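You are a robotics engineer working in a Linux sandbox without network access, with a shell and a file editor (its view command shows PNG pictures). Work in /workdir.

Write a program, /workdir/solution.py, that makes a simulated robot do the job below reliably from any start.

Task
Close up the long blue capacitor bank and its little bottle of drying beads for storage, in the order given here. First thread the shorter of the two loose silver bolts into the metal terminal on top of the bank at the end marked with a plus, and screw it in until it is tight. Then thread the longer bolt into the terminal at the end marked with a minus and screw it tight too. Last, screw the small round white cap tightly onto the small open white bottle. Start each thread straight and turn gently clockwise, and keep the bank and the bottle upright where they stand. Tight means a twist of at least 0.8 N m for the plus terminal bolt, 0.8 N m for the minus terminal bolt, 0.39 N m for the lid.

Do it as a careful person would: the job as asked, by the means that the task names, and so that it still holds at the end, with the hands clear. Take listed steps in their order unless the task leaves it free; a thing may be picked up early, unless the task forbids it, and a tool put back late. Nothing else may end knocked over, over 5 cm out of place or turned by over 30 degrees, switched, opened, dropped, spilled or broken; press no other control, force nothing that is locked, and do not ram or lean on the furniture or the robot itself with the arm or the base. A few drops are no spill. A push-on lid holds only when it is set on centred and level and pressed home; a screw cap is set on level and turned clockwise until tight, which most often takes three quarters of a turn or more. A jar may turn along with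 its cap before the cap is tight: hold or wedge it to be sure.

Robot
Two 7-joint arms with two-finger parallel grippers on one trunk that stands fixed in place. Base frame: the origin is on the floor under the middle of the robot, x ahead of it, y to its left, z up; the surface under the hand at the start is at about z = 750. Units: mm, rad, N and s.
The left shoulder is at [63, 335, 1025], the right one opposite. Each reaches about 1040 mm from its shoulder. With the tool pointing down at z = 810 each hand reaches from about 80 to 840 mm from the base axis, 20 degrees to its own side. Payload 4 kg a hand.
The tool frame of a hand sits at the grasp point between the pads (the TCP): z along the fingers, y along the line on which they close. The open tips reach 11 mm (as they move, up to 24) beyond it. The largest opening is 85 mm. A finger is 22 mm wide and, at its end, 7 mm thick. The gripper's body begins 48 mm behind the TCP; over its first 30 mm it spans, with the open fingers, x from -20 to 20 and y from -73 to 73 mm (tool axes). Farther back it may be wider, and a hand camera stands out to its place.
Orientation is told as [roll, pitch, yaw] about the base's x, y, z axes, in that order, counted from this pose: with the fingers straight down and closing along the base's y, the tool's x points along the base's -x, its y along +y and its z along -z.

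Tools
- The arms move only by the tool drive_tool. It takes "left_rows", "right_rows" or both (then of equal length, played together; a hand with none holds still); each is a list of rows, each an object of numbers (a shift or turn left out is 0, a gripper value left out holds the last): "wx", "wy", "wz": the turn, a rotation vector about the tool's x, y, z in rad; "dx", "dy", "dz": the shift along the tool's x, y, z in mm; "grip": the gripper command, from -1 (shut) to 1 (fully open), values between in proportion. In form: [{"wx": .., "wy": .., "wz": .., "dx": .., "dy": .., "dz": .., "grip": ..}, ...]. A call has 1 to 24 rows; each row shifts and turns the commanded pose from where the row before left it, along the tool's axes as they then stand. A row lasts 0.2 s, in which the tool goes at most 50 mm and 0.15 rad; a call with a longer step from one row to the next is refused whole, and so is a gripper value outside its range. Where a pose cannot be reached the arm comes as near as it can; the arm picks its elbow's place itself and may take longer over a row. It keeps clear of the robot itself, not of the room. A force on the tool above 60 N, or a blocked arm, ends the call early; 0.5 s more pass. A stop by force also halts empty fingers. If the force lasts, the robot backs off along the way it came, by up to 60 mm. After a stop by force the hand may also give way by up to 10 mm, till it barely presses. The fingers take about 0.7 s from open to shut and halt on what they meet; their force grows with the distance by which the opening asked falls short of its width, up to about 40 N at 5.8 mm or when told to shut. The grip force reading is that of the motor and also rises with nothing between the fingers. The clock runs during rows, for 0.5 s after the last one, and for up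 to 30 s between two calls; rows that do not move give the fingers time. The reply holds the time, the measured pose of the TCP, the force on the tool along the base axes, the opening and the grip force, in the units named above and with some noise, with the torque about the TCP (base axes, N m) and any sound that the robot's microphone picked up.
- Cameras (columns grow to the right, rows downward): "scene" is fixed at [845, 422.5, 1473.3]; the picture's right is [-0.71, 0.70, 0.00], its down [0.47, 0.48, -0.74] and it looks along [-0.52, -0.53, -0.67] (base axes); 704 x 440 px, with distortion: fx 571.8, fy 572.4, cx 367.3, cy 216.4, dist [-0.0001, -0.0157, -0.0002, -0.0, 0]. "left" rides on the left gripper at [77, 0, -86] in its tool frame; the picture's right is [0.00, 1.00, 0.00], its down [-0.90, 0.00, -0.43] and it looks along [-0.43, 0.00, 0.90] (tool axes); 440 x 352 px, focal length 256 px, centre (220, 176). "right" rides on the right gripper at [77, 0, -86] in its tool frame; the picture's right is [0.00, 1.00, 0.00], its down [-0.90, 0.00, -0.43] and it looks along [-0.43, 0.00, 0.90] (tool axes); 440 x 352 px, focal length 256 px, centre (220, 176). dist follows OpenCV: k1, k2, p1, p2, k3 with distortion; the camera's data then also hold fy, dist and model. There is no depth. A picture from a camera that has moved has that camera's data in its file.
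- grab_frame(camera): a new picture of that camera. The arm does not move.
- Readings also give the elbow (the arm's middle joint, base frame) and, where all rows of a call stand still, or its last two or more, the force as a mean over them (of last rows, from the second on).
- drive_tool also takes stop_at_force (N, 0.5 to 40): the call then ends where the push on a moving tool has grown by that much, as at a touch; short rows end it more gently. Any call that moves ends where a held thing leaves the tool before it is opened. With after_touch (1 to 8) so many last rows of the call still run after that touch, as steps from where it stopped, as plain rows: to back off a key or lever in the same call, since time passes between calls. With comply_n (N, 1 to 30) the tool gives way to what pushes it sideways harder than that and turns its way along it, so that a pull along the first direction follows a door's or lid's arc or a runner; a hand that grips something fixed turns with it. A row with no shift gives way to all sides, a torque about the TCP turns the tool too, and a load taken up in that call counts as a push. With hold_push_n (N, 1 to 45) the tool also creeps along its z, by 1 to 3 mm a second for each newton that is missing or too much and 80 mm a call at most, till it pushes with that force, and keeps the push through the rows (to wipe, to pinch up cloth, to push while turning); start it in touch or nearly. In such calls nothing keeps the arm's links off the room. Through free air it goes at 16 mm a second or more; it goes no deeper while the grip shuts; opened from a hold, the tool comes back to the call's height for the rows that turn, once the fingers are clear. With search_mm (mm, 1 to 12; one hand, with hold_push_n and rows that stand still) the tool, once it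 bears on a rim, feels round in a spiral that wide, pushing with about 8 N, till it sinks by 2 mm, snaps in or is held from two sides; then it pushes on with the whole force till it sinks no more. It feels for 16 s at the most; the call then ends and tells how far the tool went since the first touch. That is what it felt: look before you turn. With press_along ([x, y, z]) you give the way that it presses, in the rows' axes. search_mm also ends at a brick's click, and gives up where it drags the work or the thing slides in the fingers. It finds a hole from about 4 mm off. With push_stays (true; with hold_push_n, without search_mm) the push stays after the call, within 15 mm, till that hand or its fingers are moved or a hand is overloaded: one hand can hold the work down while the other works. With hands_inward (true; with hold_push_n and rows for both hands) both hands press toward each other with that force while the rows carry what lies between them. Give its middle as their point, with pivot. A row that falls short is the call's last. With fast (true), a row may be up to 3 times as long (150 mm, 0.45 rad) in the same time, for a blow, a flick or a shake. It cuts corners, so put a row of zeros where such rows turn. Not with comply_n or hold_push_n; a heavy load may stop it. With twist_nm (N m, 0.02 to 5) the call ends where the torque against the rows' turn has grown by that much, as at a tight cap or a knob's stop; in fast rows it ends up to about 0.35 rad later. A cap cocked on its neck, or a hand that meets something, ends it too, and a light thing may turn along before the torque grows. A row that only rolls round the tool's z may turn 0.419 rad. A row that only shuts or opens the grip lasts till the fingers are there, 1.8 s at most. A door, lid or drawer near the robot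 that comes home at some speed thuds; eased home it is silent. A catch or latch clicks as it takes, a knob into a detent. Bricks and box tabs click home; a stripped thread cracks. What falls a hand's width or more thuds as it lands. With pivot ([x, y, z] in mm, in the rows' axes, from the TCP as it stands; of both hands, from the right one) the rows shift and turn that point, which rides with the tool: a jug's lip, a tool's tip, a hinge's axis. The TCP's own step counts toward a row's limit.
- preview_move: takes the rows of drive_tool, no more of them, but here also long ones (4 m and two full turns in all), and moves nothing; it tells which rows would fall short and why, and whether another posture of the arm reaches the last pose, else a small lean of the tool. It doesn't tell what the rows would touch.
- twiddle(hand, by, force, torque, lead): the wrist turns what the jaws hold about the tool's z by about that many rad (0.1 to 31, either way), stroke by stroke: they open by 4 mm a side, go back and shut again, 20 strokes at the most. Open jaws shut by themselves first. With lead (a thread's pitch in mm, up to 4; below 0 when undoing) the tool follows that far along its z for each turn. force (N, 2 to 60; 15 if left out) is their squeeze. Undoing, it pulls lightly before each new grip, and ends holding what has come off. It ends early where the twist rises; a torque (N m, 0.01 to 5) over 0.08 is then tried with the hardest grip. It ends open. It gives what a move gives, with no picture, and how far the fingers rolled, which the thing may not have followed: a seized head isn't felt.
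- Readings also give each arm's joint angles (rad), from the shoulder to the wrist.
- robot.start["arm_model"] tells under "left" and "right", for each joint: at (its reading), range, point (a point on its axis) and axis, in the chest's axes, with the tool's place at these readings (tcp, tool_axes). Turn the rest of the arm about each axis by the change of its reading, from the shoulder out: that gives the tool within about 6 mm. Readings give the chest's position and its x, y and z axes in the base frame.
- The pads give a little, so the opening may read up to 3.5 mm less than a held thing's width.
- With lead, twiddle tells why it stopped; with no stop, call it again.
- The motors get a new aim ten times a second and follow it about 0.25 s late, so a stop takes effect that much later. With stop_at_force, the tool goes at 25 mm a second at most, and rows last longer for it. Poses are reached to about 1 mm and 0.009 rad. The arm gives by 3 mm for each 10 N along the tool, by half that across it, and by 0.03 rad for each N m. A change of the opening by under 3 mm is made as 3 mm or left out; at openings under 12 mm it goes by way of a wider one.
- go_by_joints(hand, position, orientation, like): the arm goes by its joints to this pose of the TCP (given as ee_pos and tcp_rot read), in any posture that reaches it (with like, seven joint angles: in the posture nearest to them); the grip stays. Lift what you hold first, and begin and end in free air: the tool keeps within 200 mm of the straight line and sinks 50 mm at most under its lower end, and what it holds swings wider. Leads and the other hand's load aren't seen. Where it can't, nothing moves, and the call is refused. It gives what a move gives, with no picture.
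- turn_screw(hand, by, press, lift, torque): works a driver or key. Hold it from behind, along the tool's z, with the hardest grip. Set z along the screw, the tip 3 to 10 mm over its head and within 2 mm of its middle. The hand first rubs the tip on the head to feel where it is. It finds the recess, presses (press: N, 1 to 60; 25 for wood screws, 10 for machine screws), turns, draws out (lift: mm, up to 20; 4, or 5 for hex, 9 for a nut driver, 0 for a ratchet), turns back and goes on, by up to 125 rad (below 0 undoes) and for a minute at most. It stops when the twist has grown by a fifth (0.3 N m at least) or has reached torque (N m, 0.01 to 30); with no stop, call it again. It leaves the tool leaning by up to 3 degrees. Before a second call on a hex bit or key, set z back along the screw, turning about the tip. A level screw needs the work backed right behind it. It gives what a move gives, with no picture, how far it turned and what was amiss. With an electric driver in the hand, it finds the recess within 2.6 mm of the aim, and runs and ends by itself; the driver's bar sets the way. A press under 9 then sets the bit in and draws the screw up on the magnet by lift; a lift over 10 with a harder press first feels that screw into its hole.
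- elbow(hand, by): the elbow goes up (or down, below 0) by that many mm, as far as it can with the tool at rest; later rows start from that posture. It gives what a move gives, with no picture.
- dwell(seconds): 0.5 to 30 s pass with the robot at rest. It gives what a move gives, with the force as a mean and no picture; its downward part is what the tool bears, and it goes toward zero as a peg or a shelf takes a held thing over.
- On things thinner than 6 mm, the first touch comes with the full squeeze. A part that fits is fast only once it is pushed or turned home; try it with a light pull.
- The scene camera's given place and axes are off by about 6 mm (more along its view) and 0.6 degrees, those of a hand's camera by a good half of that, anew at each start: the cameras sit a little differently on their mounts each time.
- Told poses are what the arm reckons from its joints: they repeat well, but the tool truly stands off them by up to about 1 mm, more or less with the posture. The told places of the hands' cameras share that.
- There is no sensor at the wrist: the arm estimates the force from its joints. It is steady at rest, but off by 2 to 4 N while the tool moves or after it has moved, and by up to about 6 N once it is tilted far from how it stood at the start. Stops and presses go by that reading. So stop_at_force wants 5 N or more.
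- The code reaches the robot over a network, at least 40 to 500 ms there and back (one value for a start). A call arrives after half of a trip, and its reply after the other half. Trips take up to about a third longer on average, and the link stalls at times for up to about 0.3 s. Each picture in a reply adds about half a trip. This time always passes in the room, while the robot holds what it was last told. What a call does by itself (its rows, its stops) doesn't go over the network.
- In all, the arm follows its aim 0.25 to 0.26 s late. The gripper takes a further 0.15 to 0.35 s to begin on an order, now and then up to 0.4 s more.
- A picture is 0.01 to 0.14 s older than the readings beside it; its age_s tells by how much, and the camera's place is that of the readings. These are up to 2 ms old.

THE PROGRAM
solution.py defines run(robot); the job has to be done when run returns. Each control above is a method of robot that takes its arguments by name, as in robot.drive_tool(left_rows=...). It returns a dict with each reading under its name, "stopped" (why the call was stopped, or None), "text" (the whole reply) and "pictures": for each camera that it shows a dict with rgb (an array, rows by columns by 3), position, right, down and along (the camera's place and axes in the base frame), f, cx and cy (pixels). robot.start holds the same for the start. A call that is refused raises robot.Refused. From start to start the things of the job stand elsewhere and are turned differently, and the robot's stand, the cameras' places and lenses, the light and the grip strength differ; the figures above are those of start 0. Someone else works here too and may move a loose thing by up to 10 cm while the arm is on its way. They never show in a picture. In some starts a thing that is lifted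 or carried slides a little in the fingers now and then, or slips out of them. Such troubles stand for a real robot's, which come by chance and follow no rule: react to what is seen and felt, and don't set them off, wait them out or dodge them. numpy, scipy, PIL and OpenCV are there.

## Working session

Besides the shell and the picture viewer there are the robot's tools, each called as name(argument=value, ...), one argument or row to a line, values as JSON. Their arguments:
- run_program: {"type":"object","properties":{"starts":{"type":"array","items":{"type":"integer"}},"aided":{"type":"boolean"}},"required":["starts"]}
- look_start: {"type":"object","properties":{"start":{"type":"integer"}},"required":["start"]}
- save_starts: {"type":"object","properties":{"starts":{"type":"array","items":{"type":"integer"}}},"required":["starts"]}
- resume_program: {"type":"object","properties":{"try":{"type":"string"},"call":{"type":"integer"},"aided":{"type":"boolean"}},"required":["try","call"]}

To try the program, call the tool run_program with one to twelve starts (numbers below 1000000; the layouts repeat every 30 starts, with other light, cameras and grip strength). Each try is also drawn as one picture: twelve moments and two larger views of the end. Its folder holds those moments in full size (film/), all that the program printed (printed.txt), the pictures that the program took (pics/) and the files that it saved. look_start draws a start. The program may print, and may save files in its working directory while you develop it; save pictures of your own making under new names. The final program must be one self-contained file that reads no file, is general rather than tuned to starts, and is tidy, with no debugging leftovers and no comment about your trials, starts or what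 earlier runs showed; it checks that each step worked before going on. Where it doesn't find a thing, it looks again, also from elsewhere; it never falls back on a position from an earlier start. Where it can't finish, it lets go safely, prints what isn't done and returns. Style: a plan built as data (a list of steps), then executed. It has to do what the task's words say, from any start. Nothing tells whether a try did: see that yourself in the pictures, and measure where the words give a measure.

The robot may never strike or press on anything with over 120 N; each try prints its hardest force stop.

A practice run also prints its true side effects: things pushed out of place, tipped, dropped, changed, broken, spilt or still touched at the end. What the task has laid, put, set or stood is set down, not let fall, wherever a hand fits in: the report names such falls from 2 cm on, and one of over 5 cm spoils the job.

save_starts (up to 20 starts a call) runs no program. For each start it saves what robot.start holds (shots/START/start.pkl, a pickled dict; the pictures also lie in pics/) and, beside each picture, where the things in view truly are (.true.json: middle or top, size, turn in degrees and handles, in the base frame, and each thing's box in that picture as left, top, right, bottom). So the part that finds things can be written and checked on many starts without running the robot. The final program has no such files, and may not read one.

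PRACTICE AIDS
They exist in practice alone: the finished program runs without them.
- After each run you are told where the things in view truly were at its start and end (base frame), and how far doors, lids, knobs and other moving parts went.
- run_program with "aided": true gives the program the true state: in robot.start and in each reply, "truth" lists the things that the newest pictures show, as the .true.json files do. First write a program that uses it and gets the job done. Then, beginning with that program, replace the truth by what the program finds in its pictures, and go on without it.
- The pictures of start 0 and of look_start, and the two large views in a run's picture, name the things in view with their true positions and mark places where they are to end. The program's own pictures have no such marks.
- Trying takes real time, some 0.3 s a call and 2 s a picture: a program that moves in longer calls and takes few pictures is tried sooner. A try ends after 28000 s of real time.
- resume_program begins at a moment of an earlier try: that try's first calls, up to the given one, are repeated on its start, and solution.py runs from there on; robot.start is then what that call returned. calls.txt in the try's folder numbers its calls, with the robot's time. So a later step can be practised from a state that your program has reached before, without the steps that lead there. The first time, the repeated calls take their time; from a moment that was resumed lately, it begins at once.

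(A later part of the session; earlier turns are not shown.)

run_program(
  starts=[120,121,123,127,133],
  aided=true,
)

```text
start 120: the program ran to its end; ended at 1770 s after 829 calls; force stops 1, the hardest at 72 N; side effects: none; picture: runs/037_start120/film.png
truly, at the start (base frame, mm): supercapacitor bank middle [569.0, -50.0, 821.0], turned 104.0 degrees; silica gel bottle middle [533.0, 185.0, 782.0], turned 148.0 degrees; plus terminal bolt middle [380.0, -130.0, 776.0], turned 90.0 degrees; lid middle [370.0, 170.0, 756.0], turned 90.0 degrees; minus terminal bolt middle [380.0, 30.0, 784.0], turned 90.0 degrees; plus terminal nut middle [380.0, -130.0, 765.0], turned to 90.0 degrees (shut 0.0, open 7862.0); plus terminal washer middle [380.0, -130.0, 758.0], slid to -0.2 (shut 0.0, open 27.0); minus terminal nut middle [380.0, 30.0, 765.0], turned to 90.0 degrees (shut 0.0, open 12470.0); minus terminal washer middle [380.0, 30.0, 758.0], slid to -0.2 (shut 0.0, open 43.0); insulating tape middle [620.0, 200.0, 759.0], turned 90.0 degrees
truly, at the end (base frame, mm): supercapacitor bank middle [565.0, -47.0, 821.0], turned 102.0 degrees; silica gel bottle middle [533.0, 185.0, 782.0], turned 148.0 degrees; black box lid middle [626.0, -534.0, 813.0], turned 105.0 degrees; black storage box middle [626.0, -534.0, 789.0], turned 105.0 degrees; disc case lid middle [628.0, -540.0, 760.0], turned to -0.0 degrees (shut 0.0, open 175.0); clear disc case middle [628.0, -540.0, 754.0], turned 105.0 degrees; blank disc middle [714.0, -670.0, 811.0], turned -150.0 degrees; blank disc middle [714.0, -670.0, 809.0], turned 170.0 degrees; blank disc middle [714.0, -670.0, 807.0], turned 90.0 degrees; shrink-wrapped pack of blank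 discs middle [714.0, -670.0, 782.0], turned 90.0 degrees; offcut of white wire middle [694.0, -718.0, 778.0]; disc spindle middle [714.0, -670.0, 804.0], turned 90.0 degrees; plus terminal bolt middle [598.0, -202.0, 911.0], turned 173.0 degrees; plus terminal nut middle [598.0, -202.0, 900.0], turned to 90.0 degrees (shut 0.0, open 7862.0); plus terminal washer middle [598.0, -202.0, 894.0], slid to -0.1 (shut 0.0, open 27.0)
truly, parts that move: plus terminal nut turns from 0 (shut) to 7862 (open) degrees: 90 at the start, 90 to 90 on the way, 90 at the end; plus terminal washer slides from 0 (shut) to 27 (open) mm: -0.2 at the start, -0.2 to -0 on the way, -0.1 at the end; minus terminal nut turns from 0 (shut) to 12470 (open) degrees: 90 at the start, 90 to 90 on the way, 90 at the end; minus terminal washer slides from 0 (shut) to 43 (open) mm: -0.2 at the start, -0.2 to -0 on the way, -0.1 at the end; disc case lid turns from 0 (shut) to 175 (open) degrees: -0 at the start, -0 to -0 on the way, -0 at the end; black probe-end clip lever turns from 0 (shut) to 38 (open) degrees: 3.1 at the start, 3.1 to 3.1 on the way, 3.1 at the end; red probe-end clip lever turns from 0 (shut) to 38 (open) degrees: 3.4 at the start, 3.4 to 3.4 on the way, 3.4 at the end; multimeter range dial turns from 0 (shut) to 180 (open) degrees: 54 at the start, 54 to 54 on the way, 54 at the end
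Could not set the cap on the bottle: the left hand cannot reach [525. 159. 862.].
Could not set the cap on the bottle: the left hand cannot reach [525. 159. 861.].
Could not set the cap on the bottle: the left hand cannot reach [524. 159. 862.].
Could not set the cap on the bottle: the left hand was stopped in row 2 (left hand): the force on the tool passed its limit at 72 N (the readings are from after the stop); the commanded pose is now the measured one.
Could not set the cap on the bottle: the left hand cannot reach [525. 158. 862.].
Not done: set the cap on the bottle; take hold of the bottle; screw the cap tight.

start 121: the program ran to its end; ended at 1466 s after 541 calls; force stops 0; side effects: plus bolt tipped; picture: runs/037_start121/film.png
truly, at the start (base frame, mm): supercapacitor bank middle [457.0, -52.0, 821.0], turned 93.0 degrees; silica gel bottle middle [455.0, 327.0, 782.0], turned 66.0 degrees; plus terminal bolt middle [380.0, -130.0, 776.0], turned 90.0 degrees; plus terminal nut middle [380.0, -130.0, 765.0], turned to 90.0 degrees (shut 0.0, open 7862.0); minus terminal bolt middle [380.0, 30.0, 784.0], turned 90.0 degrees; plus terminal washer middle [380.0, -130.0, 758.0], slid to -0.2 (shut 0.0, open 27.0); minus terminal nut middle [380.0, 30.0, 765.0], turned to 90.0 degrees (shut 0.0, open 12470.0); minus terminal washer middle [380.0, 30.0, 758.0], slid to -0.2 (shut 0.0, open 43.0); lid middle [370.0, 170.0, 756.0], turned 90.0 degrees
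truly, at the end (base frame, mm): supercapacitor bank middle [460.0, -53.0, 821.0], turned 95.0 degrees; silica gel bottle middle [455.0, 327.0, 782.0], turned 66.0 degrees; black box lid middle [626.0, -534.0, 813.0], turned 105.0 degrees; black storage box middle [626.0, -534.0, 789.0], turned 105.0 degrees; disc case lid middle [628.0, -540.0, 760.0], turned to -0.0 degrees (shut 0.0, open 175.0); clear disc case middle [628.0, -540.0, 754.0], turned 105.0 degrees; blank disc middle [713.0, -671.0, 811.0], turned -150.0 degrees; blank disc middle [713.0, -670.0, 809.0], turned 170.0 degrees; blank disc middle [713.0, -670.0, 807.0], turned 90.0 degrees; shrink-wrapped pack of blank discs middle [714.0, -671.0, 782.0], turned 90.0 degrees; offcut of white wire middle [694.0, -719.0, 778.0]; disc spindle middle [714.0, -671.0, 804.0], turned 90.0 degrees
truly, parts that move: plus terminal nut turns from 0 (shut) to 7862 (open) degrees: 90 at the start, 90 to 90 on the way, 90 at the end; plus terminal washer slides from 0 (shut) to 27 (open) mm: -0.2 at the start, -0.2 to 0 on the way, -0 at the end; minus terminal nut turns from 0 (shut) to 12470 (open) degrees: 90 at the start, 90 to 90 on the way, 90 at the end; minus terminal washer slides from 0 (shut) to 43 (open) mm: -0.2 at the start, -0.2 to -0.2 on the way, -0.2 at the end; disc case lid turns from 0 (shut) to 175 (open) degrees: -0 at the start, -0 to -0 on the way, -0 at the end; black probe-end clip lever turns from 0 (shut) to 38 (open) degrees: 3.1 at the start, 3.1 to 3.1 on the way, 3.1 at the end; red probe-end clip lever turns from 0 (shut) to 38 (open) degrees: 3.4 at the start, 3.4 to 3.4 on the way, 3.4 at the end; multimeter range dial turns from 0 (shut) to 180 (open) degrees: 54 at the start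, 54 to 54 on the way, 54 at the end
Could not thread the short bolt into the plus terminal: the short bolt is not where it was.
Could not find the short bolt: the short bolt is not to be seen.
Could not find the short bolt: the short bolt is not to be seen.
Could not thread the short bolt into the plus terminal: the short bolt is not where it was.
Could not find the short bolt: the short bolt is not to be seen.
Could not pick up the short bolt: the short bolt is not where it was.
Could not find the short bolt: the short bolt is not to be seen.
Could not find the short bolt: the short bolt is not to be seen.
Not done: find the short bolt; note what else is on the table; pick up the short bolt; thread the short bolt into the plus terminal; screw the short bolt in; tighten the short bolt; pick up the long bolt; thread the long bolt into the minus terminal; screw the long bolt in; tighten the long bolt; pick up the cap; set the cap on the bottle; take hold of the bottle; screw the cap tight.

start 123: the program ran to its end; ended at 1092 s after 402 calls; force stops 0; side effects: plus bolt tipped; picture: runs/037_start123/film.png
truly, at the start (base frame, mm): supercapacitor bank middle [652.0, -119.0, 821.0], turned 76.0 degrees; silica gel bottle middle [504.0, 385.0, 782.0], turned 168.0 degrees; minus terminal bolt middle [430.0, -20.0, 784.0], turned 90.0 degrees; plus terminal bolt middle [430.0, -180.0, 776.0], turned 90.0 degrees; minus terminal nut middle [430.0, -20.0, 765.0], turned to 90.0 degrees (shut 0.0, open 12470.0); plus terminal nut middle [430.0, -180.0, 765.0], turned to 90.0 degrees (shut 0.0, open 7862.0); minus terminal washer middle [430.0, -20.0, 758.0], slid to -0.2 (shut 0.0, open 43.0); plus terminal washer middle [430.0,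 -180.0, 758.0], slid to -0.2 (shut 0.0, open 27.0); lid middle [420.0, 120.0, 756.0], turned 90.0 degrees
truly, at the end (base frame, mm): supercapacitor bank middle [652.0, -119.0, 821.0], turned 76.0 degrees; silica gel bottle middle [504.0, 385.0, 782.0], turned 168.0 degrees; black box lid middle [676.0, -584.0, 813.0], turned 105.0 degrees; pen pot middle [645.0, 570.0, 799.0], turned 90.0 degrees; black storage box middle [676.0, -584.0, 789.0], turned 105.0 degrees; disc case lid middle [678.0, -590.0, 760.0], turned to -0.0 degrees (shut 0.0, open 175.0); clear disc case middle [678.0, -590.0, 754.0], turned 105.0 degrees; steel parts dish middle [700.0, 345.0, 771.0], turned 90.0 degrees; yellow duster middle [802.0, 537.0, 751.0], its own corners [[905.0, 437.0, 751.0], [904.0, 634.0, 751.0], [706.0, 634.0, 751.0], [707.0, 437.0, 752.0]], 100% lying open
truly, parts that move: minus terminal nut turns from 0 (shut) to 12470 (open) degrees: 90 at the start, 90 to 90 on the way, 90 at the end; plus terminal nut turns from 0 (shut) to 7862 (open) degrees: 90 at the start, 90 to 90 on the way, 90 at the end; minus terminal washer slides from 0 (shut) to 43 (open) mm: -0.2 at the start, -0.2 to -0.2 on the way, -0.2 at the end; plus terminal washer slides from 0 (shut) to 27 (open) mm: -0.2 at the start, -0.2 to 0 on the way, 0 at the end; disc case lid turns from 0 (shut) to 175 (open) degrees: -0 at the start, -0 to -0 on the way, -0 at the end; minus spring washer slides from 0 (shut) to 44 (open) mm: 0.3 at the start, 0.3 to 0.3 on the way, 0.3 at the end; black probe-end clip lever turns from 0 (shut) to 38 (open) degrees: 3.1 at the start, 3.1 to 3.1 on the way, 3.1 at the end; multimeter hold button slides from 0 (shut) to 2 (open) mm: -0 at the start, -0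 to -0 on the way, -0 at the end
Could not thread the short bolt into the plus terminal: the short bolt is not where it was.
Could not find the short bolt: the short bolt is not to be seen.
Could not find the short bolt: the short bolt is not to be seen.
Could not find the short bolt: the short bolt is not to be seen.
Could not find the short bolt: the short bolt is not to be seen.
Could not find the short bolt: the short bolt is not to be seen.
Not done: find the short bolt; note what else is on the table; pick up the short bolt; thread the short bolt into the plus terminal; screw the short bolt in; tighten the short bolt; pick up the long bolt; thread the long bolt into the minus terminal; screw the long bolt in; tighten the long bolt; pick up the cap; set the cap on the bottle; take hold of the bottle; screw the cap tight.

start 127: the program ran to its end; ended at 2096 s after 837 calls; force stops 0; side effects: none; picture: runs/037_start127/film.png
truly, at the start (base frame, mm): supercapacitor bank middle [513.0, -166.0, 821.0], turned -176.0 degrees; silica gel bottle middle [303.0, 324.0, 782.0], turned 157.0 degrees; minus terminal bolt middle [380.0, -70.0, 784.0], turned 90.0 degrees; plus terminal bolt middle [380.0, -230.0, 776.0], turned 90.0 degrees; lid middle [370.0, 70.0, 756.0], turned 90.0 degrees; plus terminal nut middle [380.0, -230.0, 765.0], turned to 90.0 degrees (shut 0.0, open 7862.0); minus terminal nut middle [380.0, -70.0, 765.0], turned to 90.0 degrees (shut 0.0, open 12470.0); plus terminal washer middle [380.0, -230.0, 758.0], slid to -0.2 (shut 0.0, open 27.0); minus terminal washer middle [380.0, -70.0, 758.0], slid to -0.2 (shut 0.0, open 43.0); insulating tape middle [620.0, 100.0, 759.0], turned 90.0 degrees; steel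 parts dish middle [650.0, 295.0, 771.0], turned 90.0 degrees; nine-volt battery middle [718.0, 115.0, 774.0], turned 75.0 degrees; round battery middle [715.0, 191.0, 757.0], turned 78.0 degrees; nine-volt battery middle [730.0, 65.0, 774.0], turned 100.0 degrees
truly, at the end (base frame, mm): supercapacitor bank middle [511.0, -167.0, 821.0], turned -177.0 degrees; silica gel bottle middle [303.0, 325.0, 782.0], turned 147.0 degrees; black box lid middle [626.0, -634.0, 813.0], turned 105.0 degrees; pen pot middle [595.0, 520.0, 799.0], turned 90.0 degrees; disc case lid middle [628.0, -640.0, 760.0], turned to -0.0 degrees (shut 0.0, open 175.0); clear disc case middle [628.0, -640.0, 754.0], turned 105.0 degrees; lid middle [303.0, 325.0, 812.0], turned -142.0 degrees; black test probe middle [728.0, -443.0, 756.0], turned 57.0 degrees; yellow duster middle [752.0, 487.0, 751.0], its own corners [[855.0, 387.0, 751.0], [854.0, 584.0, 751.0], [656.0, 584.0, 751.0], [657.0, 387.0, 752.0]], 100% lying open; black probe lead middle [772.0, -493.0, 754.0]
truly, parts that move: plus terminal nut turns from 0 (shut) to 7862 (open) degrees: 90 at the start, 90 to 90 on the way, 90 at the end; minus terminal nut turns from 0 (shut) to 12470 (open) degrees: 90 at the start, 90 to 90 on the way, 90 at the end; plus terminal washer slides from 0 (shut) to 27 (open) mm: -0.2 at the start, -0.2 to -0.1 on the way, -0.1 at the end; minus terminal washer slides from 0 (shut) to 43 (open) mm: -0.2 at the start, -0.2 to -0 on the way, -0.1 at the end; multimeter range dial turns from 0 (shut) to 180 (open) degrees: 54 at the start, 54 to 54 on the way, 54 at the end; disc case lid turns from 0 (shut) to 175 (open) degrees: -0 at the start, -0 to -0 on the way, -0 at the end; red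 probe-end clip lever turns from 0 (shut) to 38 (open) degrees: 3.4 at the start, 3.4 to 3.4 on the way, 3.4 at the end; minus spring washer slides from 0 (shut) to 44 (open) mm: 0.3 at the start, 0.3 to 0.3 on the way, 0.3 at the end
Could not find the short bolt: the short bolt is not to be seen.
Could not find the short bolt: the short bolt is not to be seen.
Could not find the short bolt: the short bolt is not to be seen.
Could not find the short bolt: the short bolt is not to be seen.
Both bolts and the cap are screwed on.

start 133: the program ran to its end; ended at 1440 s after 620 calls; force stops 0; side effects: minus bolt tipped; picture: runs/037_start133/film.png
truly, at the start (base frame, mm): supercapacitor bank middle [501.0, -180.0, 821.0], turned -1.0 degrees; silica gel bottle middle [306.0, 13.0, 782.0], turned -57.0 degrees; plus terminal bolt middle [380.0, -280.0, 776.0], turned 90.0 degrees; minus terminal bolt middle [380.0, -120.0, 784.0], turned 90.0 degrees; plus terminal washer middle [380.0, -280.0, 758.0], slid to -0.2 (shut 0.0, open 27.0); lid middle [370.0, 20.0, 756.0], turned 90.0 degrees; minus terminal nut middle [380.0, -120.0, 765.0], turned to 90.0 degrees (shut 0.0, open 12470.0); minus terminal washer middle [380.0, -120.0, 758.0], slid to -0.2 (shut 0.0, open 43.0)
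truly, at the end (base frame, mm): supercapacitor bank middle [500.0, -184.0, 821.0], turned 1.0 degrees; silica gel bottle middle [306.0, 13.0, 782.0], turned -57.0 degrees; black box lid middle [626.0, -684.0, 813.0], turned 105.0 degrees; black storage box middle [626.0, -684.0, 789.0], turned 105.0 degrees; disc case lid middle [628.0, -690.0, 760.0], turned to -0.0 degrees (shut 0.0, open 175.0); clear disc case middle [628.0, -690.0, 754.0], turned 105.0 degrees; black test probe middle [728.0, -493.0, 756.0], turned 57.0 degrees; red test probe middle [773.0, -552.0, 758.0], turned 89.0 degrees; blank disc middle [714.0, -820.0, 811.0], turned -150.0 degrees; blank disc middle [714.0, -820.0, 809.0], turned 170.0 degrees; blank disc middle [714.0, -820.0, 807.0], turned 90.0 degrees; black probe lead middle [772.0, -543.0, 754.0]; red probe-end clip lever middle [775.0, -483.0, 764.0], turned to 3.4 degrees (shut 0.0, open 38.0); black probe-end clip lever middle [758.0, -431.0, 761.0], turned to 3.1 degrees (shut 0.0, open 38.0); red probe-end clip middle [777.0, -480.0, 758.0], turned -95.0 degrees; plus terminal bolt middle [341.0, -186.0, 911.0], turned -99.0 degrees
truly, parts that move: plus terminal washer slides from 0 (shut) to 27 (open) mm: -0.2 at the start, -0.2 to -0 on the way, -0.1 at the end; minus terminal nut turns from 0 (shut) to 12470 (open) degrees: 90 at the start, 90 to 90 on the way, 90 at the end; minus terminal washer slides from 0 (shut) to 43 (open) mm: -0.2 at the start, -0.2 to 0 on the way, -0 at the end; disc case lid turns from 0 (shut) to 175 (open) degrees: -0 at the start, -0 to -0 on the way, -0 at the end; red probe-end clip lever turns from 0 (shut) to 38 (open) degrees: 3.4 at the start, 3.4 to 3.4 on the way, 3.4 at the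 end; black probe-end clip lever turns from 0 (shut) to 38 (open) degrees: 3.1 at the start, 3.1 to 3.1 on the way, 3.1 at the end; multimeter range dial turns from 0 (shut) to 180 (open) degrees: 54 at the start, 54 to 54 on the way, 54 at the end; plus terminal nut turns from 0 (shut) to 7862 (open) degrees: 90 at the start, 90 to 90 on the way, 90 at the end
Could not thread the long bolt into the minus terminal: the long bolt is not where it was.
Could not find the long bolt: the long bolt is not to be seen.
Could not find the long bolt: the long bolt is not to be seen.
Could not find the long bolt: the long bolt is not to be seen.
Could not find the long bolt: the long bolt is not to be seen.
Could not find the long bolt: the long bolt is not to be seen.
Not done: find the long bolt; find the short bolt; note what else is on the table; pick up the long bolt; thread the long bolt into the minus terminal; screw the long bolt in; tighten the long bolt; pick up the cap; set the cap on the bottle; take hold of the bottle; screw the cap tight.
```

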